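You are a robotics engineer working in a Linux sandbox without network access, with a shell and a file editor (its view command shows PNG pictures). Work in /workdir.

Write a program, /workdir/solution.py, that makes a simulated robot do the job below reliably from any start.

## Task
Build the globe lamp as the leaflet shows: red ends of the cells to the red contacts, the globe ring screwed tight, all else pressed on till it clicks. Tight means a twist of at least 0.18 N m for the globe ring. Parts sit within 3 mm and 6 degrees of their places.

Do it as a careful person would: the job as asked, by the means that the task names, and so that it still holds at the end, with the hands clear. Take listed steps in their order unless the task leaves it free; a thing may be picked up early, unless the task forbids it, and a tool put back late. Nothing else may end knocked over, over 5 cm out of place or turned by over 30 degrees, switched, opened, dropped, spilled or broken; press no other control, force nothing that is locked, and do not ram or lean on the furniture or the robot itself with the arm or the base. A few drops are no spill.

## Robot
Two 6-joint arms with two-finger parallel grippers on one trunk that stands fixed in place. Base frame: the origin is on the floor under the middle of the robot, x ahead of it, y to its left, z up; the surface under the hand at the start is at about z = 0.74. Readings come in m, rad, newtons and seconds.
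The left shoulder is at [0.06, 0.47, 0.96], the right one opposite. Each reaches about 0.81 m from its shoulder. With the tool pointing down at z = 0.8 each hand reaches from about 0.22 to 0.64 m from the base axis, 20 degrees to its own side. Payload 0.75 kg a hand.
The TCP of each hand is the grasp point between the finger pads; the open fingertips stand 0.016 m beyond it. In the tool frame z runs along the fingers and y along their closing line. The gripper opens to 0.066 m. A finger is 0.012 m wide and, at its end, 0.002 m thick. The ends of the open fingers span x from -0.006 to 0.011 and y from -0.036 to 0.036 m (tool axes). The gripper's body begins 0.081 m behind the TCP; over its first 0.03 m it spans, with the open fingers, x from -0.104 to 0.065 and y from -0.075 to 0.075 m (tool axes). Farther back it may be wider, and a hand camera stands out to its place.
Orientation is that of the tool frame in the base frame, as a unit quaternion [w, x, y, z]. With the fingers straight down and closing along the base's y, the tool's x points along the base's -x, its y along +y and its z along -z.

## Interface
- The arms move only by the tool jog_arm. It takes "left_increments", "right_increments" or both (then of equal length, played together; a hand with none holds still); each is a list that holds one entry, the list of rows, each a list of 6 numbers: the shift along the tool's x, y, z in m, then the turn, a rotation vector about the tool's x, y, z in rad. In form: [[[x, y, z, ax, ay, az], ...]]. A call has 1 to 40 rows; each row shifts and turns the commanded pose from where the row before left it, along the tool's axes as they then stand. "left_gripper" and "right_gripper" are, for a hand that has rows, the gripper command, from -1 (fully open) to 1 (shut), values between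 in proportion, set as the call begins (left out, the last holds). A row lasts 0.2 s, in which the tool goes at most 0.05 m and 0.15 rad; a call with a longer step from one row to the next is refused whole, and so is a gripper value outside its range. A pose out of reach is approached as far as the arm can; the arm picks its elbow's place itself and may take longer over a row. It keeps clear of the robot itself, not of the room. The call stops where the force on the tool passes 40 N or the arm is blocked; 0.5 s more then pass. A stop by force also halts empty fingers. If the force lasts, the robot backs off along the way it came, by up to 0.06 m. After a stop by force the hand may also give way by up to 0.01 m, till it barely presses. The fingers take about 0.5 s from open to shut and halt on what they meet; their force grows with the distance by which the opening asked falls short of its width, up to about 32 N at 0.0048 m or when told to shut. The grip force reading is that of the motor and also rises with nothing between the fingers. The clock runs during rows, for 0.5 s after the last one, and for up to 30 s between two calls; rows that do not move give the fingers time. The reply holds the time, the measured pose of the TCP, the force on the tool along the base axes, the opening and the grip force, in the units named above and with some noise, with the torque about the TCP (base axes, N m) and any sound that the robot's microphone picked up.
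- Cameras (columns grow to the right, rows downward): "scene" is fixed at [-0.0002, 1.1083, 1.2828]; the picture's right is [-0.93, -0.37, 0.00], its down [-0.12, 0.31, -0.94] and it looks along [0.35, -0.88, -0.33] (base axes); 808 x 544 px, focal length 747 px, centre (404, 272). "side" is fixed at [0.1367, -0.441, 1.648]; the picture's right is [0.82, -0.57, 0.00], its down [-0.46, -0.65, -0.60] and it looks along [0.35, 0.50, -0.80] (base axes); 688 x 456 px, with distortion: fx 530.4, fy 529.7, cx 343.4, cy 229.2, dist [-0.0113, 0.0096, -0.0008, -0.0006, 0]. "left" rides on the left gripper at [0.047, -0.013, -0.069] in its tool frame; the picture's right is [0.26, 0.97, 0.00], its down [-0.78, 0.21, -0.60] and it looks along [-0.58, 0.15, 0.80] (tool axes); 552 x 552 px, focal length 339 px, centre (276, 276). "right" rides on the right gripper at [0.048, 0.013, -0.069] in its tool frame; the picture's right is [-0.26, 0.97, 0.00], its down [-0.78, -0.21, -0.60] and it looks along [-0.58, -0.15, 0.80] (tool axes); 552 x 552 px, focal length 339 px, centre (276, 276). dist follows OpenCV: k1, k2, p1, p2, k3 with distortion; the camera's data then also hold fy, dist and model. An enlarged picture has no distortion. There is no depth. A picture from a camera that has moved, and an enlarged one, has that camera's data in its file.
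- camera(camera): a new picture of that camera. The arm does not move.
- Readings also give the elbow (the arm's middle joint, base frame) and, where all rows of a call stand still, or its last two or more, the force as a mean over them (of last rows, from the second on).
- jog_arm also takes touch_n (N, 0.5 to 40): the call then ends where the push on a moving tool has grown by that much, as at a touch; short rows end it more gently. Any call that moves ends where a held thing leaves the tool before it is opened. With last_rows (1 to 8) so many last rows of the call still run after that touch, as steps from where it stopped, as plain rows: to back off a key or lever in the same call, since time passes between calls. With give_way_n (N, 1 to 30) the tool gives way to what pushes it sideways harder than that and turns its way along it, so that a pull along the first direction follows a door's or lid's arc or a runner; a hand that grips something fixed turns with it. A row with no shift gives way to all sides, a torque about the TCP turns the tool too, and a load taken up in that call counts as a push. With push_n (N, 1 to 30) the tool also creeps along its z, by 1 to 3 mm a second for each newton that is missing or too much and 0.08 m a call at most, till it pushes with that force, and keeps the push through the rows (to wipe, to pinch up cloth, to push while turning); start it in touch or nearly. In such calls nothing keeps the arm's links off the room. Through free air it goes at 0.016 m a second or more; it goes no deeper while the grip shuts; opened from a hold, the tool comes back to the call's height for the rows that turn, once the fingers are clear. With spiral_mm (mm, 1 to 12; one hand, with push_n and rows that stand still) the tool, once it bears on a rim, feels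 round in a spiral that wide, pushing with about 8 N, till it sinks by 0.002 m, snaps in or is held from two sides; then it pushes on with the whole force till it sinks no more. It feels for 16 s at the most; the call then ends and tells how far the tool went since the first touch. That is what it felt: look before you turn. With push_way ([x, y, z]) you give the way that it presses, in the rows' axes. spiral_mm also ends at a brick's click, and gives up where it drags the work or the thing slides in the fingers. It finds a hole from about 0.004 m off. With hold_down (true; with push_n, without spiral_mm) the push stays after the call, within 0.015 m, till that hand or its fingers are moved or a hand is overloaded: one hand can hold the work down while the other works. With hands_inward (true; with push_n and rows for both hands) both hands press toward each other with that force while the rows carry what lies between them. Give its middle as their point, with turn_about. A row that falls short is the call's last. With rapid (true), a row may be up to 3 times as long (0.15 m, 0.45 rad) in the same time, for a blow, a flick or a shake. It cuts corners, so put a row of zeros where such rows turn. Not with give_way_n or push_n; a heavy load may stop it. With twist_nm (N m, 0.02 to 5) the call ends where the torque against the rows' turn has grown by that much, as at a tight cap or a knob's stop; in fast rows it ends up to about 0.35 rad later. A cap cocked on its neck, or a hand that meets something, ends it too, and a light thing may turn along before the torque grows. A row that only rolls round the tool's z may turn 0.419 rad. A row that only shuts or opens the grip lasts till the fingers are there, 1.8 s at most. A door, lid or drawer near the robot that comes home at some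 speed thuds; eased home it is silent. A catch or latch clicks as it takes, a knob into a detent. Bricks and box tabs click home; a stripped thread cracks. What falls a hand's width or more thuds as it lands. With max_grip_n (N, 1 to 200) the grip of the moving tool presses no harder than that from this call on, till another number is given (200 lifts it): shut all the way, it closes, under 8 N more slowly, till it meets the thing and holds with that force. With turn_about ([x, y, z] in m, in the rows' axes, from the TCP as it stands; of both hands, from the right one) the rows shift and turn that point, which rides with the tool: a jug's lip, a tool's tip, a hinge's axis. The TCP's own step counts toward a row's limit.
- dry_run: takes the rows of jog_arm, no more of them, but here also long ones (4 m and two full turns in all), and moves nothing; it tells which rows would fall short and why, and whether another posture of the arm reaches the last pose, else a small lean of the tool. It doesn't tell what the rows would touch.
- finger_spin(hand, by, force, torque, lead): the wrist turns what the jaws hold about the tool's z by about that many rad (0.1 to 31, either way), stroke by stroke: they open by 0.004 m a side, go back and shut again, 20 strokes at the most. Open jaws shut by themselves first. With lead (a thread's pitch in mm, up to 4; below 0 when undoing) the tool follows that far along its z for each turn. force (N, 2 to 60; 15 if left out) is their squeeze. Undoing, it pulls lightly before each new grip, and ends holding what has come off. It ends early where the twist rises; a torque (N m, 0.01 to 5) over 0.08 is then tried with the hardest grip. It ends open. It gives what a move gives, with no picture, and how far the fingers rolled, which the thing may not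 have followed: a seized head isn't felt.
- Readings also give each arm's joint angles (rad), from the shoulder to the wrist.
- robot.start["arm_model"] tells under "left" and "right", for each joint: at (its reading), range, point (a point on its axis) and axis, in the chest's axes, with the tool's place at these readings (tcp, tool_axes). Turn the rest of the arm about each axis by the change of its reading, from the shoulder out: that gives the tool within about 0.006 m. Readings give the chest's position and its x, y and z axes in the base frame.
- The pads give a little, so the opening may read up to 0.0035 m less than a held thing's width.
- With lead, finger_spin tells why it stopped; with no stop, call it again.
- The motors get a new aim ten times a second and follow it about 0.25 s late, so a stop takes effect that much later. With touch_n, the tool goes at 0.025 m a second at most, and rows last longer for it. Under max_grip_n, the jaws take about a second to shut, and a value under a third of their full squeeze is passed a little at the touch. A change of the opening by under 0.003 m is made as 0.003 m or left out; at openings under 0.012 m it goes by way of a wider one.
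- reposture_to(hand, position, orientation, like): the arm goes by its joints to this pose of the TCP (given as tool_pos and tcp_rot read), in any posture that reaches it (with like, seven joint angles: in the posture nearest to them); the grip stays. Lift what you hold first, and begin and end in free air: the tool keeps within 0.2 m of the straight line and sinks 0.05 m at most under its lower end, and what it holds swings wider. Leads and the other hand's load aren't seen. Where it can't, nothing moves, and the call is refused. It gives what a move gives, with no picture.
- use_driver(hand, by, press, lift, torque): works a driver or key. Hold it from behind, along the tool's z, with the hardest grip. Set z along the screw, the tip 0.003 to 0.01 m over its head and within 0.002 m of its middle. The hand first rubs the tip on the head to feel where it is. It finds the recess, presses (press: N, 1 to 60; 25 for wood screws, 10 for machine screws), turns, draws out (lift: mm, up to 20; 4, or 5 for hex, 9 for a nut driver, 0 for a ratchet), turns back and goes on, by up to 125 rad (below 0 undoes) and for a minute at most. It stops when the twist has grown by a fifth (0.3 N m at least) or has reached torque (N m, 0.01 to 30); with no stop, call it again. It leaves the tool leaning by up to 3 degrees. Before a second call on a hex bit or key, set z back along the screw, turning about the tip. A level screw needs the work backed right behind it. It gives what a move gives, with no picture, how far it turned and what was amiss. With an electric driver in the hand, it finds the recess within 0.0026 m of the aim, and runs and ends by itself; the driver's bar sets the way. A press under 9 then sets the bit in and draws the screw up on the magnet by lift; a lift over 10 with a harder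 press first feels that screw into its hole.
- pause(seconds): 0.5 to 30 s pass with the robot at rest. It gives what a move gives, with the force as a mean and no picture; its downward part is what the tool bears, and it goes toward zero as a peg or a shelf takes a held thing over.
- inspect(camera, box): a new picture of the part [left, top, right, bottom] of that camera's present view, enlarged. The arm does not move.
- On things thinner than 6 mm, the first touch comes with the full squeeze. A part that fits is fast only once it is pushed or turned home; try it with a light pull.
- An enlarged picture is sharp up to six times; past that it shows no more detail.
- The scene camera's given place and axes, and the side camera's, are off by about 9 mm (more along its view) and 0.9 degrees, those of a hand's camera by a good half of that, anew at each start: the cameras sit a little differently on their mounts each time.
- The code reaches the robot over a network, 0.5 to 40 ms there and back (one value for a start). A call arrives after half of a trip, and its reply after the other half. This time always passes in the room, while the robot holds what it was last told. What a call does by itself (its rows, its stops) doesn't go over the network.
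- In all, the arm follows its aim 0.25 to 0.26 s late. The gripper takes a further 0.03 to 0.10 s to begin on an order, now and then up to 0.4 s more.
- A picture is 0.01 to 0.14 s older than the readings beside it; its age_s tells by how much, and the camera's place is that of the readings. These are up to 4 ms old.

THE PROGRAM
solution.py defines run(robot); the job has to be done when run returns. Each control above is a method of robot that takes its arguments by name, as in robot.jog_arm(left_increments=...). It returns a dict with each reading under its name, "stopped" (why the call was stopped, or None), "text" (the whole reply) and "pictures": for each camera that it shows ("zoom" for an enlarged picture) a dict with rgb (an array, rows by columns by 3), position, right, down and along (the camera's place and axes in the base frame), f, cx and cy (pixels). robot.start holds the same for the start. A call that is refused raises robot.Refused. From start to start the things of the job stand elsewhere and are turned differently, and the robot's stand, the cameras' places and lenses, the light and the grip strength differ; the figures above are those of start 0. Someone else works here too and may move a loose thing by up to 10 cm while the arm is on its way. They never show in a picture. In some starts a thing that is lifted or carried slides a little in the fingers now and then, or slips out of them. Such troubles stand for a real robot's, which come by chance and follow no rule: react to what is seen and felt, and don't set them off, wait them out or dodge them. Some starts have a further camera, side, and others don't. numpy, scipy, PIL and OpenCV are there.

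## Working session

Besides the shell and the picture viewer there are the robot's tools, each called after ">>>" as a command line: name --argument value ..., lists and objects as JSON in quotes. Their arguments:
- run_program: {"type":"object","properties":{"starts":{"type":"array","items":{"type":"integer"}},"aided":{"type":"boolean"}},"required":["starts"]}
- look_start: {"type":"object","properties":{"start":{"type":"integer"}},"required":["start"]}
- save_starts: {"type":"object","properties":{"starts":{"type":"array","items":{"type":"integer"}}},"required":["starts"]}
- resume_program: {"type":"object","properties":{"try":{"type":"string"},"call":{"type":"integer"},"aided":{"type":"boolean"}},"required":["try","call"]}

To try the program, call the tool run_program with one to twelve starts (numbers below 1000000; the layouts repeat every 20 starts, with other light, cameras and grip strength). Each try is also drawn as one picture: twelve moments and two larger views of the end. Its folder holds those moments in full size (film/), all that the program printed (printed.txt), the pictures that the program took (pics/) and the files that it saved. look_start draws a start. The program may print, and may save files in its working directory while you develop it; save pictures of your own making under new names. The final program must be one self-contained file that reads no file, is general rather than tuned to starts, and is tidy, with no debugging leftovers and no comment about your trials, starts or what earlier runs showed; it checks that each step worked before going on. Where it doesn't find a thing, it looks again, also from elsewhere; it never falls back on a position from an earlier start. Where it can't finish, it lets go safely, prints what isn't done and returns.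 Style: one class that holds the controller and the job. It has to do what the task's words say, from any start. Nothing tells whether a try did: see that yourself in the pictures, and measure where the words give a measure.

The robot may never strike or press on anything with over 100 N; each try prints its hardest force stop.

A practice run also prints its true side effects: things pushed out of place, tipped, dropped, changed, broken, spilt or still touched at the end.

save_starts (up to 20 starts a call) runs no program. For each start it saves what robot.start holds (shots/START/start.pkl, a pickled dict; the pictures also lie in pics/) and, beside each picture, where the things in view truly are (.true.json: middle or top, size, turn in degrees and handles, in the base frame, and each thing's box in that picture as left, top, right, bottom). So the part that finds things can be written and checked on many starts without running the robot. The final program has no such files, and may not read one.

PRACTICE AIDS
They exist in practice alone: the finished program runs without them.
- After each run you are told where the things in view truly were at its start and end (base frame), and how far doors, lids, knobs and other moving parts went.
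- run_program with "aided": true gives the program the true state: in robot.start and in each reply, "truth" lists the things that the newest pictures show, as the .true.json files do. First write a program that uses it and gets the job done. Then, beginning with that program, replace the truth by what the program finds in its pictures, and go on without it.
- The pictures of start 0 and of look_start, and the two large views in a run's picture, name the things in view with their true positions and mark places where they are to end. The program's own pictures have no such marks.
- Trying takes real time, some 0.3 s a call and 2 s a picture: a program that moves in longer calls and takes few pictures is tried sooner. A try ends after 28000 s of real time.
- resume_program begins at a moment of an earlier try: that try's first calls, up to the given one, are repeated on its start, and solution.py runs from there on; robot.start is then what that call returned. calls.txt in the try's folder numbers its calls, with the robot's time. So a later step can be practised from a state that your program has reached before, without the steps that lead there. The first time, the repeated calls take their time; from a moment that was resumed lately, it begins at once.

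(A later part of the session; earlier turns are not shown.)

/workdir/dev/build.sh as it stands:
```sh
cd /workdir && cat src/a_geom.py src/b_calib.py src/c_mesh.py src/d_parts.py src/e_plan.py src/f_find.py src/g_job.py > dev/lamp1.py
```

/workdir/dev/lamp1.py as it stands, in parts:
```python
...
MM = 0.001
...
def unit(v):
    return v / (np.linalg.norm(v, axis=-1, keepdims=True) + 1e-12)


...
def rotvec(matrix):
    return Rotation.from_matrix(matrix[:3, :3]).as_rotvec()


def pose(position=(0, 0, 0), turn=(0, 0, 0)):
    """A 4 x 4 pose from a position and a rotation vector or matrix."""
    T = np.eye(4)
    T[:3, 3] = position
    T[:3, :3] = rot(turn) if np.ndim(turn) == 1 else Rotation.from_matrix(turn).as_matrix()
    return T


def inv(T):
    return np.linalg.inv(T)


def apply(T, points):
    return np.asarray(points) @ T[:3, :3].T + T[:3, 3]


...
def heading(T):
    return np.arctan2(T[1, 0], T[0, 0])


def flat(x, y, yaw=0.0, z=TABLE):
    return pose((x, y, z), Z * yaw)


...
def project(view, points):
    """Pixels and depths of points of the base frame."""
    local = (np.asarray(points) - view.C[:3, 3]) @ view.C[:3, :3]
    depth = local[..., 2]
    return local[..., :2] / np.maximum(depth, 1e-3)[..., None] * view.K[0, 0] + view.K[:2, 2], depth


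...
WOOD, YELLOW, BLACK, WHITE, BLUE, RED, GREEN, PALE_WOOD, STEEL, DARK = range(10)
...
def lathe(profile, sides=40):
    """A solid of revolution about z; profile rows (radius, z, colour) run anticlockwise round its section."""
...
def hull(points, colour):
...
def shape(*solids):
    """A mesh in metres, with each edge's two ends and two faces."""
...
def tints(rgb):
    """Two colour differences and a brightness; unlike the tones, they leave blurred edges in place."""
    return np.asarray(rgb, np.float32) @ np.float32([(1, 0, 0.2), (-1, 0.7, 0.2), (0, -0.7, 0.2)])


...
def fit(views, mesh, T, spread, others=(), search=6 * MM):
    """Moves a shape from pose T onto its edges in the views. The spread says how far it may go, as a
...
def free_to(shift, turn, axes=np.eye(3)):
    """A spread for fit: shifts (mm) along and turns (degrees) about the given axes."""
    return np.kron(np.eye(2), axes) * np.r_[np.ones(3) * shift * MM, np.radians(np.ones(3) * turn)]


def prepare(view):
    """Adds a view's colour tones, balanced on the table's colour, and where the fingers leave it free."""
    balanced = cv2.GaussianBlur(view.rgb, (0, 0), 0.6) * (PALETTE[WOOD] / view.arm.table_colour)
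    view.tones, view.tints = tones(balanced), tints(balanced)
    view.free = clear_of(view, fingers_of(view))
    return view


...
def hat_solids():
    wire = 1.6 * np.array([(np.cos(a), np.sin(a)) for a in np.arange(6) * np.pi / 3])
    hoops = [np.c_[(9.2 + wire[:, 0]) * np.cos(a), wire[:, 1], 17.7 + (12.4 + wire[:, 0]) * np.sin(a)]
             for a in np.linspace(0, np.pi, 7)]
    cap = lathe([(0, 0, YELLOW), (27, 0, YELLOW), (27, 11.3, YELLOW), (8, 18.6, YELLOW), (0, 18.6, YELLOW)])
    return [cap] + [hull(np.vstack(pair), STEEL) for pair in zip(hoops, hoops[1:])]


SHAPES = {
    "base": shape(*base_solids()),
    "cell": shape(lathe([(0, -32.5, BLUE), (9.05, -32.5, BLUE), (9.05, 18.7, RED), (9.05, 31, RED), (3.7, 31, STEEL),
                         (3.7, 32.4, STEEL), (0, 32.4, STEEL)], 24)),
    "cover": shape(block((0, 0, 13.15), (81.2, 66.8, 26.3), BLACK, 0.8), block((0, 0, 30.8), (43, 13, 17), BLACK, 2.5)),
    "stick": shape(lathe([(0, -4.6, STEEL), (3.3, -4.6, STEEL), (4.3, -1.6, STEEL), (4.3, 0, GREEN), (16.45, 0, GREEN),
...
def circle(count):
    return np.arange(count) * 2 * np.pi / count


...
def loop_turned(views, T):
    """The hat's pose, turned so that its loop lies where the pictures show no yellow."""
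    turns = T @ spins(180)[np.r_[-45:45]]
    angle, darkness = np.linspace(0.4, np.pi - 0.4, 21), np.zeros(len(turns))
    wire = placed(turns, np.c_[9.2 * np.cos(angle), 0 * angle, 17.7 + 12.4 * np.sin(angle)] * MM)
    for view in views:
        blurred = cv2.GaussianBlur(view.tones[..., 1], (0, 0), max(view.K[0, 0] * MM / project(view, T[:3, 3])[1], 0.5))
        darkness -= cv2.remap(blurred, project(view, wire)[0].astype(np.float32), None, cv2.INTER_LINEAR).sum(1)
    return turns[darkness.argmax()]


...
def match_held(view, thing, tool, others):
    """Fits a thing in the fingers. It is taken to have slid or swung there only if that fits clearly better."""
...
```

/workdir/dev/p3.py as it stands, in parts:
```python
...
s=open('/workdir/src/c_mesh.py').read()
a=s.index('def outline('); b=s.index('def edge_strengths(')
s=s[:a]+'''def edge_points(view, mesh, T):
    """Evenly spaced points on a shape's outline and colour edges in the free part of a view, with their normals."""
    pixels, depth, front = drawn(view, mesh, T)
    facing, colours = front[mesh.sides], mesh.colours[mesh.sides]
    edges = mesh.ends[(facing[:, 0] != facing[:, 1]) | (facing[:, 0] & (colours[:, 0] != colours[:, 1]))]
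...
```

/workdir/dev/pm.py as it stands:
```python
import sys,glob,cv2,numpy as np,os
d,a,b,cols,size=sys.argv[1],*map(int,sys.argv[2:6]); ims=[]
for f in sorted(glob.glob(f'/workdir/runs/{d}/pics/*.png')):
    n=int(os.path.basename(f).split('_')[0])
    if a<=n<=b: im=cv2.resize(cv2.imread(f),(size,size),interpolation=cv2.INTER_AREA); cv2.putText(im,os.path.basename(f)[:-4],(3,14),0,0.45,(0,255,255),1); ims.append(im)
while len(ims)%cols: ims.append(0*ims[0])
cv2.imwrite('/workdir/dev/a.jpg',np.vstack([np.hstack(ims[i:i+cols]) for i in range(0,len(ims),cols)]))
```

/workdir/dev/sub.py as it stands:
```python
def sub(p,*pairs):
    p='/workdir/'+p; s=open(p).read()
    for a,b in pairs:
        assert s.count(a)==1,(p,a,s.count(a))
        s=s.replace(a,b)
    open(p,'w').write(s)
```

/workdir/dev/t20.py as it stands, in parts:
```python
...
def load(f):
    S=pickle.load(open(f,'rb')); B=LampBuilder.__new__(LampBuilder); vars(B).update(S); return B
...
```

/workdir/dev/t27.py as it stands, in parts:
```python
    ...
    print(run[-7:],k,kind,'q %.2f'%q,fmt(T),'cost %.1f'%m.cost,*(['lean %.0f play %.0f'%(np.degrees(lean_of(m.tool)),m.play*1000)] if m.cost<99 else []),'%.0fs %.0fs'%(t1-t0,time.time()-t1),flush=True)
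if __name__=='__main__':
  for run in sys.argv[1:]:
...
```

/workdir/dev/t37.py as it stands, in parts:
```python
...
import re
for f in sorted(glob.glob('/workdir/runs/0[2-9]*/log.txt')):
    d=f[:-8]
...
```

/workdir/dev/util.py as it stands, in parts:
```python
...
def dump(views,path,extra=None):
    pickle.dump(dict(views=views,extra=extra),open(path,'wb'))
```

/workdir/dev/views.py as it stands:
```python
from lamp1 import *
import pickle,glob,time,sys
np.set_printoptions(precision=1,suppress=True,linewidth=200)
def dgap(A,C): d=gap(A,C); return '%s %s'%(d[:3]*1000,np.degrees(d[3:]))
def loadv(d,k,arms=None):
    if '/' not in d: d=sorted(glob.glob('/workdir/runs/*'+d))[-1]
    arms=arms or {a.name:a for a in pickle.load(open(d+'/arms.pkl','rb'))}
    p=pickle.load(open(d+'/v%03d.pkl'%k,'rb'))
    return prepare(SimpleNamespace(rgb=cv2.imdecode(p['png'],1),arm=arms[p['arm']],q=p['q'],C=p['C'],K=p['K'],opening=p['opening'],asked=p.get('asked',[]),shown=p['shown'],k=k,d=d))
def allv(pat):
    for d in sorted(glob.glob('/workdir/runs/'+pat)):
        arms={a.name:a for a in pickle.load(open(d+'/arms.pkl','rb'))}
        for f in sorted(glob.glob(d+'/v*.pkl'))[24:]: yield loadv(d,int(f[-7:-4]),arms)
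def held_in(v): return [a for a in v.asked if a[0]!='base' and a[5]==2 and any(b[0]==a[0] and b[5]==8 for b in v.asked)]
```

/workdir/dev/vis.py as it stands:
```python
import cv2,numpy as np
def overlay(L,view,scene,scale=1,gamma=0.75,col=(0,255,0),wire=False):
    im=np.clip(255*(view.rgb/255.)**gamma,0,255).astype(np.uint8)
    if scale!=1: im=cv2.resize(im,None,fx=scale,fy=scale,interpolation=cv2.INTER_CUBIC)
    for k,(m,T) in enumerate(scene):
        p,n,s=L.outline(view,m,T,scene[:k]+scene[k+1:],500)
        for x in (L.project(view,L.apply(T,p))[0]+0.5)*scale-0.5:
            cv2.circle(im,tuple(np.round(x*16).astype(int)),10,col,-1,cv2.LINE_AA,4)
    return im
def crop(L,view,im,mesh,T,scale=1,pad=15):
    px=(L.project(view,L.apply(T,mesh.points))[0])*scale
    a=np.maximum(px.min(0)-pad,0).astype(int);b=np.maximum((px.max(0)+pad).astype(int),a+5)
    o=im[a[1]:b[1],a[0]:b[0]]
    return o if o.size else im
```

```bash
cd /workdir/dev; cat > h1.py <<'E'
from views import *
import re,json,os
from multiprocessing import Pool
TR={}
for n in range(20):
    for f in glob.glob(f'/workdir/shots/{n}/pics/*.true.json'):
        d=json.load(open(f))
        for t in (d if isinstance(d,list) else d.get('things',d)):
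            if 'hat' in t['name']: TR[n]=t
def one(d):
    n=int(d.split('start')[1])%20
    try:
        txt=open(d+'/log.txt').read(); arms={a.name:a for a in pickle.load(open(d+'/arms.pkl','rb'))}
    except Exception: return
    if 'PICK hat' not in txt or not os.path.exists(d+'/v001.pkl'): return
    txt=txt[txt.index('PICK hat'):]
    if txt.count('PICK hat')>1: txt=txt[:txt.index('PICK hat',10)]
    ks=sorted({int(k) for k in re.findall(r'match hat pic \[(\d+)\] s[62]',txt.split('shut')[0])})
    hs=sorted({int(k) for k in re.findall(r'held hat pic \[(\d+)\]',txt)})
    if len(ks)!=2: return
    def raw(k):
        p=pickle.load(open(d+'/v%03d.pkl'%k,'rb')); p['arm']=arms[p['arm']]; p['asked']=[a for a in p['asked'] if 'hat' in a[:2]]; p['k']=k; return p
    close=[raw(k) for k in ks]; T=close[1]['shown']['hat'][0]
    if np.linalg.norm(T[:2,3]-TR[n]['centre'][:2])>0.015: return
    return dict(d=d[14:],n=n,yaw=TR[n]['yaw'],close=close,held=[raw(k) for k in hs])
if __name__=='__main__':
    R=[r for r in map(one,sorted(glob.glob('/workdir/runs/0[2-4]*_start*'))) if r]
    pickle.dump(R,open('cache/hats.pkl','wb')); print(len(R))
E
python3 h1.py; cat > h2.py <<'E'
from views import *
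R=pickle.load(open('cache/hats.pkl','rb'))
def mk(p): return prepare(SimpleNamespace(rgb=cv2.imdecode(p['png'],1),arm=p['arm'],q=p['q'],C=p['C'],K=p['K'],opening=p['opening'],T=p['shown']['hat'][0],asked=p['asked']))
def err(T,yaw): return (np.degrees(heading(T))-yaw+90)%180-90
if __name__=='__main__':
  E=[]
  for r in R:
    vs=[mk(p) for p in r['close']]
    to=apply(inv(vs[1].T),vs[1].C[:3,3])
    e=[err(v.T,r['yaw']) for v in vs]+[err(loop_turned([v],v.T),r['yaw']) for v in vs]; E.append(e)
    print(r['d'],r['n'],'az %.0f el %.0f'%(np.degrees(np.arctan2(to[1],to[0]))%180,np.degrees(np.arcsin(unit(to)[2]))),np.array(e))
  E=np.array(E); print(E.mean(0),E.std(0),abs(E).max(0))
E
python3 h2.py
```

```text
Traceback (most recent call last):
  File "/workdir/dev/h1.py", line 27, in <module>
    R=[r for r in map(one,sorted(glob.glob('/workdir/runs/0[2-4]*_start*'))) if r]
                  ~~~^^^^^^^^^^^^^^^^^^^^^^^^^^^^^^^^^^^^^^^^^^^^^^^^^^^^^^^
  File "/workdir/dev/h1.py", line 23, in one
    close=[raw(k) for k in ks]; T=close[1]['shown']['hat'][0]
           ~~~^^^
  File "/workdir/dev/h1.py", line 22, in raw
    p=pickle.load(open(d+'/v%03d.pkl'%k,'rb')); p['arm']=arms[p['arm']]; p['asked']=[a for a in p['asked'] if 'hat' in a[:2]]; p['k']=k; return p
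                                                                                                ~^^^^^^^^^
KeyError: 'asked'
Traceback (most recent call last):
  File "/workdir/dev/h2.py", line 2, in <module>
    R=pickle.load(open('cache/hats.pkl','rb'))
                  ~~~~^^^^^^^^^^^^^^^^^^^^^^^
FileNotFoundError: [Errno 2] No such file or directory: 'cache/hats.pkl'
```

```bash
cd /workdir/dev; sed -i "s/for a in p\['asked'\] if/for a in p.get('asked',[]) if/" h1.py; python3 h1.py && python3 h2.py
```

```text
52
026_start30 10 az 84 el 47 [-2.1 -1.5 -0.1  0.5]
026_start31 11 az 117 el 66 [-1.6 -0.9 -1.6 -2.9]
026_start32 12 az 56 el 50 [-0.8  2.3  7.2  6.3]
029_start35 15 az 125 el 37 [ 0.6  0.9  0.6 -1.1]
031_start34 14 az 75 el 62 [0.3 0.3 0.3 2.3]
031_start43 3 az 65 el 51 [-2.2 -0.2  1.8  1.8]
031_start44 4 az 91 el 63 [-1.7 -1.5 -1.7 -1.5]
031_start46 6 az 44 el 57 [-1.9 -0.4  2.1  1.6]
033_start47 7 az 93 el 69 [0.3 0.  0.3 2. ]
033_start49 9 az 95 el 41 [-1.2  2.4  2.8  2.4]
033_start53 13 az 169 el 58 [-0.5 -0.9 -2.5 -2.9]
033_start58 18 az 0 el 63 [0.5 0.6 0.5 0.6]
033_start59 19 az 86 el 69 [-0.1  1.3  1.9  1.3]
034_start57 17 az 102 el 69 [-0.5 -0.  -0.5 -0. ]
034_start62 2 az 27 el 49 [-0.7  0.7  5.3  4.7]
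034_start68 8 az 13 el 69 [0.7 0.7 0.7 0.7]
034_start70 10 az 86 el 48 [-1.4 -1.4 -1.4  2.6]
035_start61 1 az 23 el 79 [-0.5 -0.2 -0.5 -2.2]
035_start68 8 az 14 el 70 [0.7 0.5 0.7 0.5]
035_start78 18 az 8 el 56 [0.5 0.5 2.5 2.5]
035_start79 19 az 84 el 68 [-0.4  1.1 -0.4  1.1]
035_start81 1 az 19 el 78 [-0.3 -0.6 -2.3 -0.6]
036_start83 3 az 63 el 56 [-2.9 -0.5  1.1  1.5]
036_start84 4 az 82 el 61 [ 0.6 -0.7 -1.4 -0.7]
036_start86 6 az 41 el 54 [-1.9 -0.3  2.1  3.7]
036_start87 7 az 89 el 71 [1.4 0.6 1.4 2.6]
037_start82 2 az 27 el 48 [-0.5  0.8  5.5  6.8]
037_start88 8 az 9 el 69 [0.8 0.7 0.8 0.7]
037_start89 9 az 89 el 67 [-2.  -1.4 -2.  -1.4]
037_start91 11 az 113 el 69 [-0.1 -1.2 -2.1 -3.2]
039_start84 4 az 98 el 61 [-0.1 -0.4 -0.1 -2.4]
040_start92 12 az 70 el 46 [-1.4  2.5  4.6  6.5]
040_start93 13 az 30 el 61 [-0.9  0.3  3.1  2.3]
040_start94 14 az 115 el 63 [-0.1 -0.  -2.1 -4. ]
040_start95 15 az 124 el 36 [ 1.4  1.   1.4 -3. ]
040_start96 16 az 99 el 56 [-0.5 -0.3 -0.5 -2.3]
040_start97 17 az 94 el 71 [-0.1  0.3 -0.1  0.3]
041_start101 1 az 123 el 69 [-0.1 -1.1 -2.1 -3.1]
041_start102 2 az 30 el 50 [-0.9  0.3  3.1  2.3]
041_start103 3 az 62 el 54 [-2.  -0.8  0.   1.2]
041_start99 19 az 84 el 70 [-0.1 -0.2 -0.1  1.8]
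042_start104 4 az 106 el 64 [-0.1 -0.4 -0.1 -2.4]
042_start106 6 az 39 el 55 [-1.7 -0.4  2.3  3.6]
042_start107 7 az 162 el 68 [ 1.5  0.3 -0.5 -1.7]
042_start108 8 az 16 el 69 [0.6 1.  0.6 1. ]
042_start109 9 az 97 el 35 [-0.3  1.6  1.7  1.6]
043_start110 10 az 81 el 46 [-2.5 -3.8 -4.5  0.2]
043_start111 11 az 94 el 68 [-0.6  0.1 -0.6 -1.9]
043_start112 12 az 68 el 48 [-2.4 -0.1  1.6  5.9]
043_start113 13 az 177 el 57 [ 0.1  0.3 -1.9 -1.7]
043_start114 14 az 115 el 64 [ 0.2 -0.8 -1.8 -0.8]
043_start115 15 az 126 el 38 [ 1.7  0.6 -0.3  0.6]
[-0.5  0.   0.5  0.6] [1.1 1.1 2.2 2.6] [2.9 3.8 7.2 6.8]
```

```bash
cd /workdir/dev; nproc; cat > h3.py <<'E'
from h2 import *
from scipy.optimize import minimize
V=[(mk(p),r['yaw']) for r in R for p in r['close'][1:]]
D=[]
for v,yaw in V:
    T=flat(*v.T[:2,3],np.radians(yaw),v.T[2,3]); T,_=fit([v],SHAPES['hat'],T,free_to([1,1,0.3],0.05),search=MM)
    D.append((v,T,cv2.GaussianBlur(v.tints[...,1],(0,0),0.8*v.K[0,0]*MM/project(v,T[:3,3])[1])))
# darkness map in loop plane
xs,zs=np.meshgrid(np.linspace(-16,16,161),np.linspace(38,12,131))
acc=0
for v,T,b in D:
    P=apply(T,np.dstack([xs,0*xs,zs])*MM)
    im=cv2.remap(v.tints[...,1],project(v,P)[0].astype(np.float32),None,cv2.INTER_LINEAR); acc=acc+im/np.percentile(im,90)
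acc/=len(D)
im=cv2.resize(np.clip(acc*255,0,255).astype(np.uint8),None,fx=5,fy=5,interpolation=cv2.INTER_CUBIC); im=cv2.cvtColor(im,cv2.COLOR_GRAY2BGR)
for a in np.linspace(0,np.pi,7):
    for w in(-1.6,0,1.6):
        x,z=(9.2+w)*np.cos(a),17.7+(12.4+w)*np.sin(a); cv2.circle(im,(int((x+16)*25+2),int((38-z)*25+2)),3,(0,255,0),-1)
import vis,lamp1 as L
cr=[]
for r in R[-10:-2]:
    v=mk(r['held'][0]); o=vis.overlay(L,v,[(SHAPES['hat'],v.T)],3); c=(project(v,apply(v.T,Z*0.024))[0]*3).astype(int)
    cr.append(cv2.getRectSubPix(o,(400,327),tuple(map(float,c)))[...,::-1])
top=np.hstack([im[:654,:800],np.vstack([np.hstack(cr[:2]),np.hstack(cr[2:4])])])
cv2.imwrite('a.jpg',np.vstack([top,np.hstack(cr[4:])]))
E
python3 h3.py
```

```text
2
```

View /workdir/dev/a.jpg

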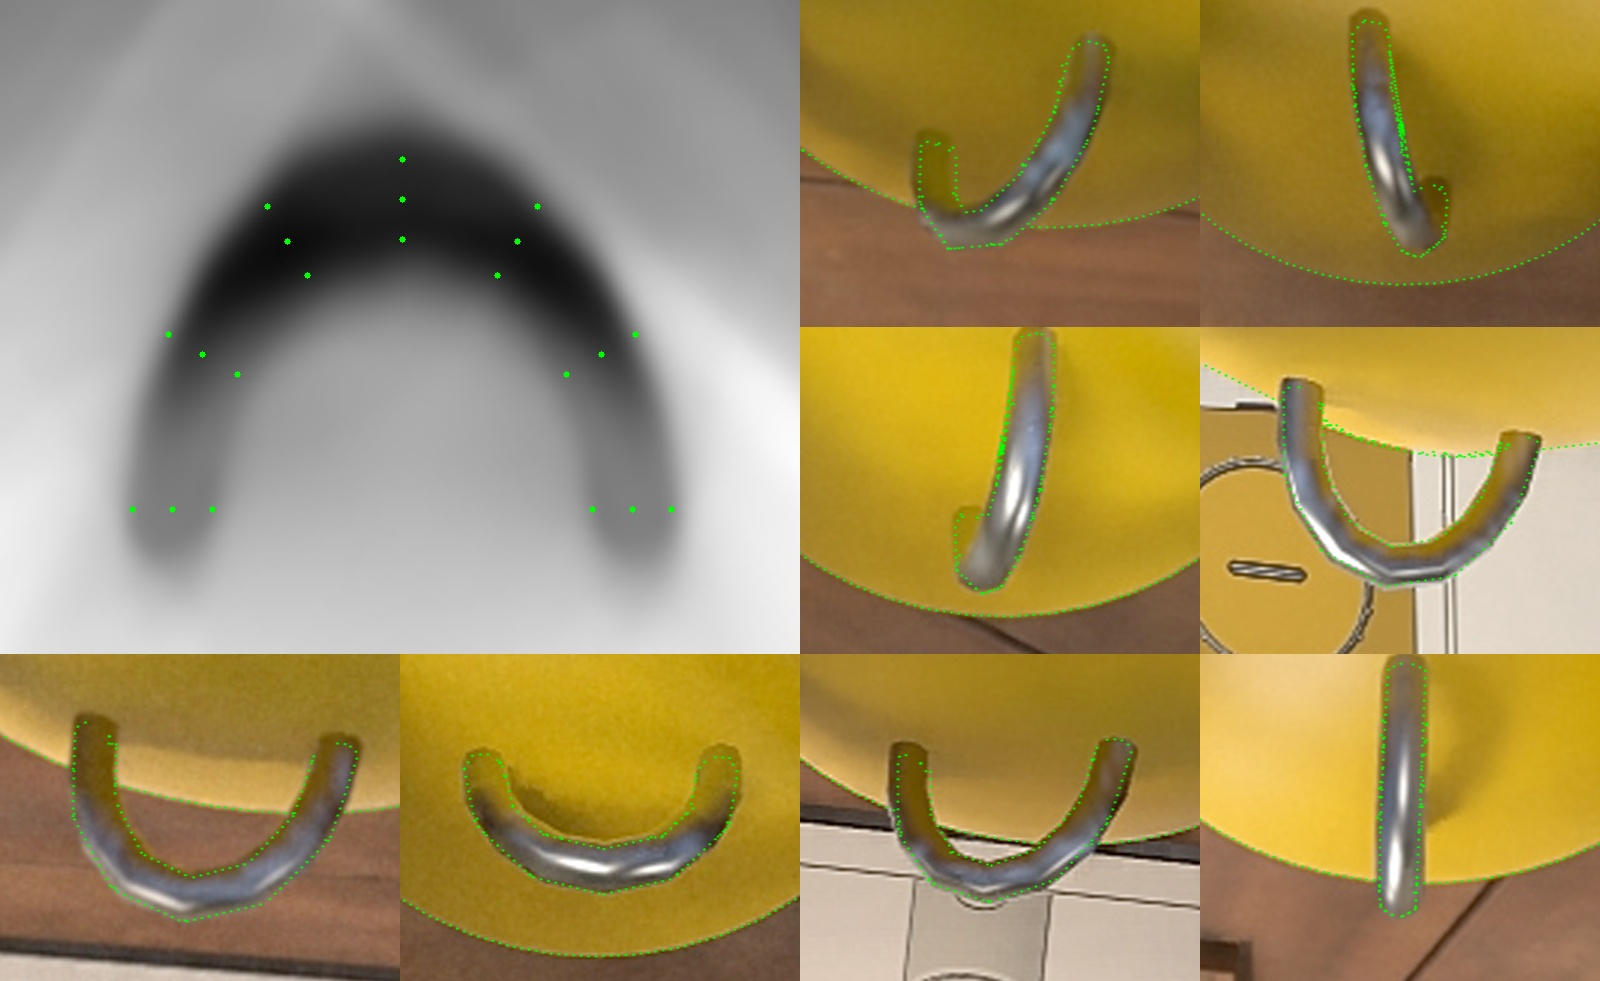

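```bash
cd /workdir/dev; cat > h4.py <<'E'
from h2 import *
from multiprocessing import Pool
def hat(n=7,w=1.6,a0=9.2,b0=12.4,z0=17.7,sides=6,top=18.6):
    wire = w * np.array([(np.cos(a), np.sin(a)) for a in np.arange(sides) * 2*np.pi / sides])
    hoops = [np.c_[(a0 + wire[:, 0]) * np.cos(a), wire[:, 1], z0 + (b0 + wire[:, 0]) * np.sin(a)] for a in np.linspace(0, np.pi, n)]
    cap = lathe([(0, 0, YELLOW), (27, 0, YELLOW), (27, 11.3, YELLOW), (8, top, YELLOW), (0, top, YELLOW)])
    return shape(cap,*[hull(np.vstack(pair), STEEL) for pair in zip(hoops, hoops[1:])])
V=[(mk(p),r['yaw']) for r in R for p in r['close']]
for v,_ in V: v.T0=loop_turned([v],v.T)
def test(kw):
    kw=dict(kw); s=kw.pop('s',2); sh=kw.pop('sh',1); m=hat(**kw)
    e=np.array([err(fit([v],m,v.T0,free_to([sh,sh,0.3],[0.1,0.1,10]),search=s*MM)[0],yaw) for v,yaw in V])
    return '%s s%s sh%s mean %.2f std %.2f max %.1f | 2nd std %.2f max %.1f'%(kw,s,sh,e.mean(),e.std(),abs(e).max(),e[1::2].std(),abs(e[1::2]).max())
if __name__=='__main__':
  with Pool(2) as p:
    for o in p.imap(test,[{},dict(s=1),dict(n=11),dict(n=11,w=1.8),dict(n=11,w=1.8,a0=9.1,b0=12.6,z0=17.0),dict(n=9,w=1.8,a0=9.1,b0=12.8,z0=17.0,top=18.2),dict(n=11,w=1.8,a0=9.1,b0=12.6,z0=17.0,top=18.0,s=1),dict(n=7,w=1.8,a0=9.2,b0=13,z0=17.0,top=18.0,s=1)]): print(o,flush=True)
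E
OMP_NUM_THREADS=1 timeout 570 python3 h4.py
```

```text
{} s2 sh1 mean -0.29 std 1.46 max 8.2 | 2nd std 1.58 max 8.2
{} s1 sh1 mean -0.31 std 1.49 max 8.5 | 2nd std 1.64 max 8.5
{'n': 11} s2 sh1 mean -0.13 std 1.01 max 6.4 | 2nd std 1.13 max 6.4
{'n': 11, 'w': 1.8} s2 sh1 mean -0.02 std 0.72 max 2.1 | 2nd std 0.73 max 2.1
{'n': 11, 'w': 1.8, 'a0': 9.1, 'b0': 12.6, 'z0': 17.0} s2 sh1 mean -0.08 std 1.56 max 6.4 | 2nd std 1.53 max 6.4
{'n': 9, 'w': 1.8, 'a0': 9.1, 'b0': 12.8, 'z0': 17.0, 'top': 18.2} s2 sh1 mean -0.14 std 1.32 max 3.8 | 2nd std 1.29 max 3.7
{'n': 11, 'w': 1.8, 'a0': 9.1, 'b0': 12.6, 'z0': 17.0, 'top': 18.0} s1 sh1 mean -0.12 std 1.24 max 4.1 | 2nd std 1.23 max 4.1
{'n': 7, 'w': 1.8, 'a0': 9.2, 'b0': 13, 'z0': 17.0, 'top': 18.0} s1 sh1 mean -0.16 std 1.11 max 3.8 | 2nd std 1.15 max 3.8
```

```bash
cd /workdir/dev; cat > h5.py <<'E'
from h4 import *
def test(kw):
    kw=dict(kw); s=kw.pop('s',2); m=hat(**kw); out=''
    for off in (None,-7,7):
        e=np.array([err(fit([v],m,v.T0 if off is None else flat(*v.T[:2,3],np.radians(yaw+off),v.T[2,3]),free_to([1,1,0.3],[0.1,0.1,10]),search=s*MM)[0],yaw) for v,yaw in V[1::2]])
        out+=' | std %.2f max %.1f'%(np.sqrt((e**2).mean()),abs(e).max())
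    return str(kw)+str(s)+out
if __name__=='__main__':
  with Pool(2) as p:
    for o in p.imap(test,[dict(n=11,w=1.8),dict(n=11,w=1.8,b0=12.7),dict(n=9,w=1.8,b0=12.7),dict(n=11,w=1.8,a0=9.35),dict(n=11,w=1.9),dict(n=11,w=1.8,top=18.2),dict(n=11,w=1.8,top=18.2,z0=17.2,b0=13.1),dict(n=11,w=1.7,sides=10),dict(n=9,w=1.8,top=18.0,z0=17.0,b0=13.3,a0=9.3),dict(n=11,w=1.8,s=1)]): print(o,flush=True)
E
OMP_NUM_THREADS=1 timeout 570 python3 h5.py
```

```text
{'n': 11, 'w': 1.8}2 | std 0.73 max 2.1 | std 0.71 max 1.8 | std 0.86 max 3.3
{'n': 11, 'w': 1.8, 'b0': 12.7}2 | std 0.73 max 2.1 | std 0.67 max 2.1 | std 0.73 max 2.0
{'n': 9, 'w': 1.8, 'b0': 12.7}2 | std 0.68 max 1.8 | std 0.71 max 1.9 | std 0.86 max 3.9
{'n': 11, 'w': 1.8, 'a0': 9.35}2 | std 1.03 max 3.5 | std 0.98 max 3.0 | std 0.94 max 2.4
{'n': 11, 'w': 1.9}2 | std 0.70 max 2.2 | std 0.81 max 2.3 | std 0.78 max 2.0
{'n': 11, 'w': 1.8, 'top': 18.2}2 | std 0.85 max 3.4 | std 0.62 max 1.9 | std 0.70 max 2.2
{'n': 11, 'w': 1.8, 'top': 18.2, 'z0': 17.2, 'b0': 13.1}2 | std 0.62 max 1.8 | std 0.70 max 1.5 | std 0.72 max 2.6
{'n': 11, 'w': 1.7, 'sides': 10}2 | std 0.82 max 3.0 | std 0.68 max 1.5 | std 1.02 max 6.0
{'n': 9, 'w': 1.8, 'top': 18.0, 'z0': 17.0, 'b0': 13.3, 'a0': 9.3}2 | std 0.69 max 2.4 | std 0.67 max 1.7 | std 0.69 max 2.4
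{'n': 11, 'w': 1.8}1 | std 0.70 max 2.1 | std 0.71 max 2.0 | std 0.79 max 2.5
```

```bash
cd /workdir/dev; cat > h6.py <<'E'
from h4 import *
m=hat(n=11,w=1.8,top=18.2,z0=17.2,b0=13.1)
def test(i):
    r=R[i]; v,yaw=V[2*i+1]; e0=err(v.T0,yaw); out=[]
    hs=[p for p in r['held'] if p['asked'] and p['asked'][0][0]=='held']
    if not hs: return
    _,_,_,T,tool,_,_,_=hs[0]['asked'][0]; held=inv(T@pose(turn=-Z*np.radians(e0)))@tool
    for p in hs[:3]:
        w=mk(p); _,_,_,_,tool,others,Tf,q=p['asked'][0]; T=tool@inv(held)
        T1,q1=match_held(w,SimpleNamespace(mesh=m,T=T),tool,others)
        o=[np.degrees(rotvec(inv(T)@T1)[2])]
        for off in(-5,5):
            T2,_=fit([w],m,T1@pose(turn=Z*np.radians(off)),free_to([1,1,0.3],[0.1,0.1,10],T1[:3,:3]),others,search=2*MM); o.append(np.degrees(rotvec(inv(T)@T2)[2]))
        out.append(o+[100*(q1-q)])
    return r['d'],np.array(out)
if __name__=='__main__':
  with Pool(2) as p:
    A=[]
    for o in p.imap(test,range(len(R))):
        if o: A+=list(o[1]); abs(o[1][:,:3]).max()>2 and print(o[0],*o[1],flush=True)
  A=np.array(A); print(len(A),A.mean(0),A.std(0),abs(A).max(0))
E
OMP_NUM_THREADS=1 timeout 570 python3 h6.py
```

```text
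035_start79 [ 0.1  0.2  0.6 -1.1] [ 0.5  2.7  2.8 -3.7] [ 0.4  2.5  3.  -5.5]
042_start109 [-0.1 -0.8 -0.1 -3.3] [-0.3 -2.  -1.3 -1.7]
93 [-0.1 -0.2  0.  -0.4] [0.4 0.9 0.9 2.6] [1.1 2.7 3.  6. ]
```

```bash
cd /workdir/dev; cat sub.py; python3 - <<'E'
from sub import sub
sub('src/d_parts.py',("wire = 1.6 * np","wire = 1.8 * np"),("17.7 + (12.4 + wire","17.2 + (13.1 + wire"),("np.linspace(0, np.pi, 7)]","np.linspace(0, np.pi, 11)]"),("(8, 18.6, YELLOW), (0, 18.6, YELLOW)","(8, 18.2, YELLOW), (0, 18.2, YELLOW)"))
sub('src/f_find.py',("17.7 + 12.4 * np.sin","17.2 + 13.1 * np.sin"),
('''"""The hat's pose, turned so that its loop lies where the pictures show no yellow."""''','''"""The hat's pose, turned so that its loop lies where the pictures show no yellow, then fitted to its edges."""'''),
("    return turns[darkness.argmax()]\n",'''    spread = free_to([1, 1, 0.3], [0.1, 0.1, 10], T[:3, :3])
    return fit(views, SHAPES["hat"], turns[darkness.argmax()], spread, search=2 * MM)[0]
'''))
E
sh build.sh; diff lamp1.py ../solution.py; cp lamp1.py ../solution.py; awk 'length>120' lamp1.py; python3 unused.py
```

```text
def sub(p,*pairs):
    p='/workdir/'+p; s=open(p).read()
    for a,b in pairs:
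        assert s.count(a)==1,(p,a,s.count(a))
        s=s.replace(a,b)
    open(p,'w').write(s)
639,642c639,642
<     wire = 1.8 * np.array([(np.cos(a), np.sin(a)) for a in np.arange(6) * np.pi / 3])
<     hoops = [np.c_[(9.2 + wire[:, 0]) * np.cos(a), wire[:, 1], 17.2 + (13.1 + wire[:, 0]) * np.sin(a)]
<              for a in np.linspace(0, np.pi, 11)]
<     cap = lathe([(0, 0, YELLOW), (27, 0, YELLOW), (27, 11.3, YELLOW), (8, 18.2, YELLOW), (0, 18.2, YELLOW)])
---
>     wire = 1.6 * np.array([(np.cos(a), np.sin(a)) for a in np.arange(6) * np.pi / 3])
>     hoops = [np.c_[(9.2 + wire[:, 0]) * np.cos(a), wire[:, 1], 17.7 + (12.4 + wire[:, 0]) * np.sin(a)]
>              for a in np.linspace(0, np.pi, 7)]
>     cap = lathe([(0, 0, YELLOW), (27, 0, YELLOW), (27, 11.3, YELLOW), (8, 18.6, YELLOW), (0, 18.6, YELLOW)])
1167c1167
<     """The hat's pose, turned so that its loop lies where the pictures show no yellow, then fitted to its edges."""
---
>     """The hat's pose, turned so that its loop lies where the pictures show no yellow."""
1170c1170
<     wire = placed(turns, np.c_[9.2 * np.cos(angle), 0 * angle, 17.2 + 13.1 * np.sin(angle)] * MM)
---
>     wire = placed(turns, np.c_[9.2 * np.cos(angle), 0 * angle, 17.7 + 12.4 * np.sin(angle)] * MM)
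1174,1175c1174
<     spread = free_to([1, 1, 0.3], [0.1, 0.1, 10], T[:3, :3])
<     return fit(views, SHAPES["hat"], turns[darkness.argmax()], spread, search=2 * MM)[0]
---
>     return turns[darkness.argmax()]
unused def run
unused def __init__
```

>>> run_program --starts '[122,130,132,136,123,124]' --aided false

```text
start 122: the program ran to its end; ended at 866 s after 476 calls; force stops 0; side effects: none; picture: runs/045_start122/film.png
truly, at the start (base frame, m): lamp base middle [0.487, -0.21, 0.761], turned 5.0 degrees; lamp globe middle [0.344, -0.127, 0.78], turned 131.0 degrees; lamp cell middle [0.547, -0.368, 0.757], turned -67.0 degrees; lamp cell middle [0.587, -0.351, 0.757], turned -67.0 degrees; cell cover middle [0.536, -0.519, 0.759], turned -101.0 degrees; light stick middle [0.521, -0.101, 0.753], turned 103.0 degrees; globe ring middle [0.326, 0.163, 0.749], turned -108.0 degrees; lamp hat middle [0.551, 0.077, 0.756], turned 122.0 degrees; cell rest middle [0.566, -0.36, 0.746], turned -67.0 degrees; wooden ring middle [0.465, 0.005, 0.745], turned -96.0 degrees
truly, at the end (base frame, m): lamp base middle [0.352, -0.255, 0.761], turned 4.0 degrees; lamp globe middle [0.303, -0.257, 0.817], turned 133.0 degrees; lamp cell middle [0.389, -0.235, 0.777], turned 4.0 degrees; lamp cell middle [0.392, -0.269, 0.776], turned 4.0 degrees; cell cover middle [0.39, -0.252, 0.784], turned -176.0 degrees; light stick middle [0.303, -0.258, 0.791], turned -82.0 degrees; globe ring middle [0.303, -0.258, 0.779], turned -134.0 degrees; lamp hat middle [0.303, -0.257, 0.865], turned 5.0 degrees; cell rest middle [0.565, -0.36, 0.746], turned -67.0 degrees
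The lamp is built.

start 130: the program ran to its end; ended at 946 s after 502 calls; force stops 0; side effects: none; picture: runs/045_start130/film.png
truly, at the start (base frame, m): lamp base middle [0.53, -0.094, 0.761], turned 61.0 degrees; lamp globe middle [0.374, -0.19, 0.78], turned 175.0 degrees; lamp cell middle [0.426, -0.313, 0.757], turned -85.0 degrees; lamp cell middle [0.47, -0.309, 0.757], turned -85.0 degrees; cell cover middle [0.266, -0.409, 0.759], turned 172.0 degrees; light stick middle [0.358, -0.088, 0.753], turned 129.0 degrees; globe ring middle [0.686, 0.183, 0.749], turned 139.0 degrees; lamp hat middle [0.554, 0.077, 0.756], turned -111.0 degrees; wooden ring middle [0.477, 0.076, 0.745], turned -105.0 degrees; cell rest middle [0.447, -0.311, 0.746], turned -85.0 degrees; lamp leaflet middle [0.734, -0.155, 0.873], turned -109.0 degrees
truly, at the end (base frame, m): lamp base middle [0.479, -0.156, 0.761], turned 93.0 degrees; lamp globe middle [0.481, -0.205, 0.817], turned -174.0 degrees; lamp cell middle [0.46, -0.118, 0.776], turned 93.0 degrees; lamp cell middle [0.494, -0.117, 0.776], turned 93.0 degrees; cell cover middle [0.477, -0.118, 0.784], turned 93.0 degrees; light stick middle [0.481, -0.206, 0.79], turned -64.0 degrees; globe ring middle [0.481, -0.205, 0.779], turned 78.0 degrees; lamp hat middle [0.481, -0.205, 0.865], turned -86.0 degrees; cell rest middle [0.451, -0.311, 0.746], turned -85.0 degrees
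The lamp is built.

start 132: the program ran to its end; ended at 862 s after 470 calls; force stops 0; side effects: none; picture: runs/045_start132/film.png
truly, at the start (base frame, m): lamp base middle [0.462, -0.068, 0.761], turned 130.0 degrees; lamp globe middle [0.587, 0.069, 0.78], turned 30.0 degrees; lamp cell middle [0.387, -0.27, 0.757], turned -60.0 degrees; lamp cell middle [0.425, -0.248, 0.757], turned -60.0 degrees; cell cover middle [0.479, -0.436, 0.759], turned 113.0 degrees; light stick middle [0.531, 0.301, 0.753], turned -18.0 degrees; globe ring middle [0.441, 0.204, 0.749], turned 179.0 degrees; lamp hat middle [0.617, 0.161, 0.756], turned -86.0 degrees; cell rest middle [0.405, -0.259, 0.746], turned -60.0 degrees; wooden ring middle [0.461, 0.115, 0.745], turned -94.0 degrees
truly, at the end (base frame, m): lamp base middle [0.315, -0.083, 0.761], turned -84.0 degrees; lamp globe middle [0.311, -0.034, 0.817], turned -15.0 degrees; lamp cell middle [0.303, -0.122, 0.776], turned -84.0 degrees; lamp cell middle [0.337, -0.119, 0.776], turned -83.0 degrees; cell cover middle [0.32, -0.12, 0.784], turned -84.0 degrees; light stick middle [0.311, -0.032, 0.791], turned 100.0 degrees; globe ring middle [0.311, -0.033, 0.779], turned 158.0 degrees; lamp hat middle [0.311, -0.034, 0.865], turned -83.0 degrees; cell rest middle [0.405, -0.26, 0.746], turned -60.0 degrees
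Trouble: the base is not where it was
The lamp is built.

start 136: the program ran to its end; ended at 893 s after 493 calls; force stops 0; side effects: none; picture: runs/045_start136/film.png
truly, at the start (base frame, m): lamp base middle [0.474, 0.028, 0.761], turned 11.0 degrees; lamp globe middle [0.567, 0.374, 0.78], turned -60.0 degrees; lamp cell middle [0.484, -0.115, 0.757], turned -63.0 degrees; lamp cell middle [0.524, -0.096, 0.757], turned -63.0 degrees; cell cover middle [0.491, -0.235, 0.759], turned -152.0 degrees; light stick middle [0.619, 0.083, 0.753], turned 58.0 degrees; globe ring middle [0.406, 0.331, 0.749], turned 50.0 degrees; lamp hat middle [0.592, 0.258, 0.756], turned -116.0 degrees; wooden ring middle [0.409, 0.235, 0.745], turned -84.0 degrees; cell rest middle [0.502, -0.106, 0.746], turned -63.0 degrees
truly, at the end (base frame, m): lamp base middle [0.31, 0.006, 0.761], turned -89.0 degrees; lamp globe middle [0.31, 0.055, 0.817], turned -111.0 degrees; lamp cell middle [0.328, -0.032, 0.776], turned -89.0 degrees; lamp cell middle [0.294, -0.033, 0.776], turned -89.0 degrees; cell cover middle [0.311, -0.032, 0.784], turned -90.0 degrees; light stick middle [0.31, 0.057, 0.791], turned 86.0 degrees; globe ring middle [0.31, 0.056, 0.779], turned 10.0 degrees; lamp hat middle [0.31, 0.055, 0.865], turned -90.0 degrees; wooden ring middle [0.409, 0.235, 0.745], turned -84.0 degrees
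Trouble: the cover slipped out of the fingers
Trouble: the ring has moved in the fingers
The lamp is built.

start 123: the program ran to its end; ended at 988 s after 524 calls; force stops 0; side effects: none; picture: runs/045_start123/film.png
truly, at the start (base frame, m): lamp base middle [0.36, 0.245, 0.761], turned 22.0 degrees; lamp globe middle [0.579, 0.102, 0.78], turned -63.0 degrees; lamp cell middle [0.311, -0.158, 0.757], turned -55.0 degrees; lamp cell middle [0.347, -0.133, 0.757], turned -55.0 degrees; cell cover middle [0.596, -0.125, 0.759], turned 178.0 degrees; light stick middle [0.505, -0.153, 0.753], turned 3.0 degrees; globe ring middle [0.308, -0.015, 0.749], turned 69.0 degrees; lamp hat middle [0.482, -0.048, 0.756], turned -38.0 degrees; cell rest middle [0.328, -0.146, 0.746], turned -55.0 degrees; wooden ring middle [0.448, 0.099, 0.745], turned -93.0 degrees
truly, at the end (base frame, m): lamp base middle [0.302, 0.159, 0.761], turned -87.0 degrees; lamp globe middle [0.3, 0.209, 0.817], turned -101.0 degrees; lamp cell middle [0.322, 0.122, 0.776], turned -87.0 degrees; lamp cell middle [0.288, 0.121, 0.776], turned -87.0 degrees; cell cover middle [0.305, 0.121, 0.784], turned -88.0 degrees; light stick middle [0.3, 0.208, 0.791], turned -113.0 degrees; globe ring middle [0.3, 0.209, 0.779], turned 147.0 degrees; lamp hat middle [0.3, 0.209, 0.865], turned -80.0 degrees; cell rest middle [0.329, -0.144, 0.746], turned -54.0 degrees
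Trouble: the cover has moved in the fingers
Trouble: the stick has moved in the fingers
The lamp is built.

start 124: the program ran to its end; ended at 834 s after 459 calls; force stops 0; side effects: none; picture: runs/045_start124/film.png
truly, at the start (base frame, m): lamp base middle [0.511, -0.004, 0.761], turned -77.0 degrees; lamp globe middle [0.387, 0.229, 0.78], turned -110.0 degrees; lamp cell middle [0.544, -0.19, 0.757], turned -54.0 degrees; lamp cell middle [0.579, -0.164, 0.757], turned -54.0 degrees; cell cover middle [0.407, -0.062, 0.759], turned 7.0 degrees; light stick middle [0.617, 0.05, 0.753], turned -147.0 degrees; globe ring middle [0.614, 0.349, 0.749], turned 46.0 degrees; lamp hat middle [0.54, 0.246, 0.756], turned -136.0 degrees; wooden ring middle [0.436, 0.168, 0.745], turned -76.0 degrees; cell rest middle [0.56, -0.178, 0.746], turned -54.0 degrees
truly, at the end (base frame, m): lamp base middle [0.295, -0.017, 0.761], turned -85.0 degrees; lamp globe middle [0.292, 0.032, 0.817], turned -168.0 degrees; lamp cell middle [0.316, -0.053, 0.777], turned -85.0 degrees; lamp cell middle [0.282, -0.056, 0.776], turned -85.0 degrees; cell cover middle [0.299, -0.055, 0.784], turned 95.0 degrees; light stick middle [0.292, 0.033, 0.791], turned 58.0 degrees; globe ring middle [0.292, 0.033, 0.779], turned -14.0 degrees; lamp hat middle [0.292, 0.032, 0.865], turned 95.0 degrees
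The lamp is built.
```

```bash
cd /workdir/dev; diff lamp1.py ../solution.py && echo same; L=$(ls ../runs/045_start123/pics/*.png | tail -6 | xargs -n1 basename | cut -d_ -f1); echo $L; set -- $L; python3 pm.py 045_start123 $1 $6 3 552; tail -48 ../runs/045_start123/calls.txt | tr '\n' ';'
```

```text
same
541 543 548 551 554 569
477 893.1 s jog_arm;478 894.0 s jog_arm;479 894.9 s jog_arm;480 896.3 s jog_arm;481 898.0 s jog_arm;482 898.0 s camera;483 906.5 s jog_arm;484 906.5 s camera;485 909.1 s jog_arm;486 910.3 s jog_arm;487 911.2 s jog_arm;488 913.5 s jog_arm;489 914.2 s jog_arm;490 914.2 s camera;491 915.5 s jog_arm;492 923.3 s jog_arm;493 931.4 s jog_arm;494 931.4 s camera;495 933.1 s jog_arm;496 933.1 s camera;497 934.4 s jog_arm;498 936.5 s jog_arm;499 937.9 s jog_arm;500 939.6 s jog_arm;501 939.6 s camera;502 949.1 s jog_arm;503 951.6 s jog_arm;504 951.7 s camera;505 957.8 s jog_arm;506 959.1 s jog_arm;507 959.1 s camera;508 965.9 s jog_arm;509 966.8 s jog_arm;510 967.7 s jog_arm;511 968.6 s jog_arm;512 969.5 s jog_arm;513 970.4 s jog_arm;514 971.3 s jog_arm;515 972.2 s jog_arm;516 973.1 s jog_arm;517 974.2 s jog_arm;518 975.2 s jog_arm;519 977.5 s jog_arm;520 978.2 s jog_arm;521 978.2 s camera;522 984.2 s jog_arm;523 987.4 s jog_arm;524 988.1 s jog_arm;
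```

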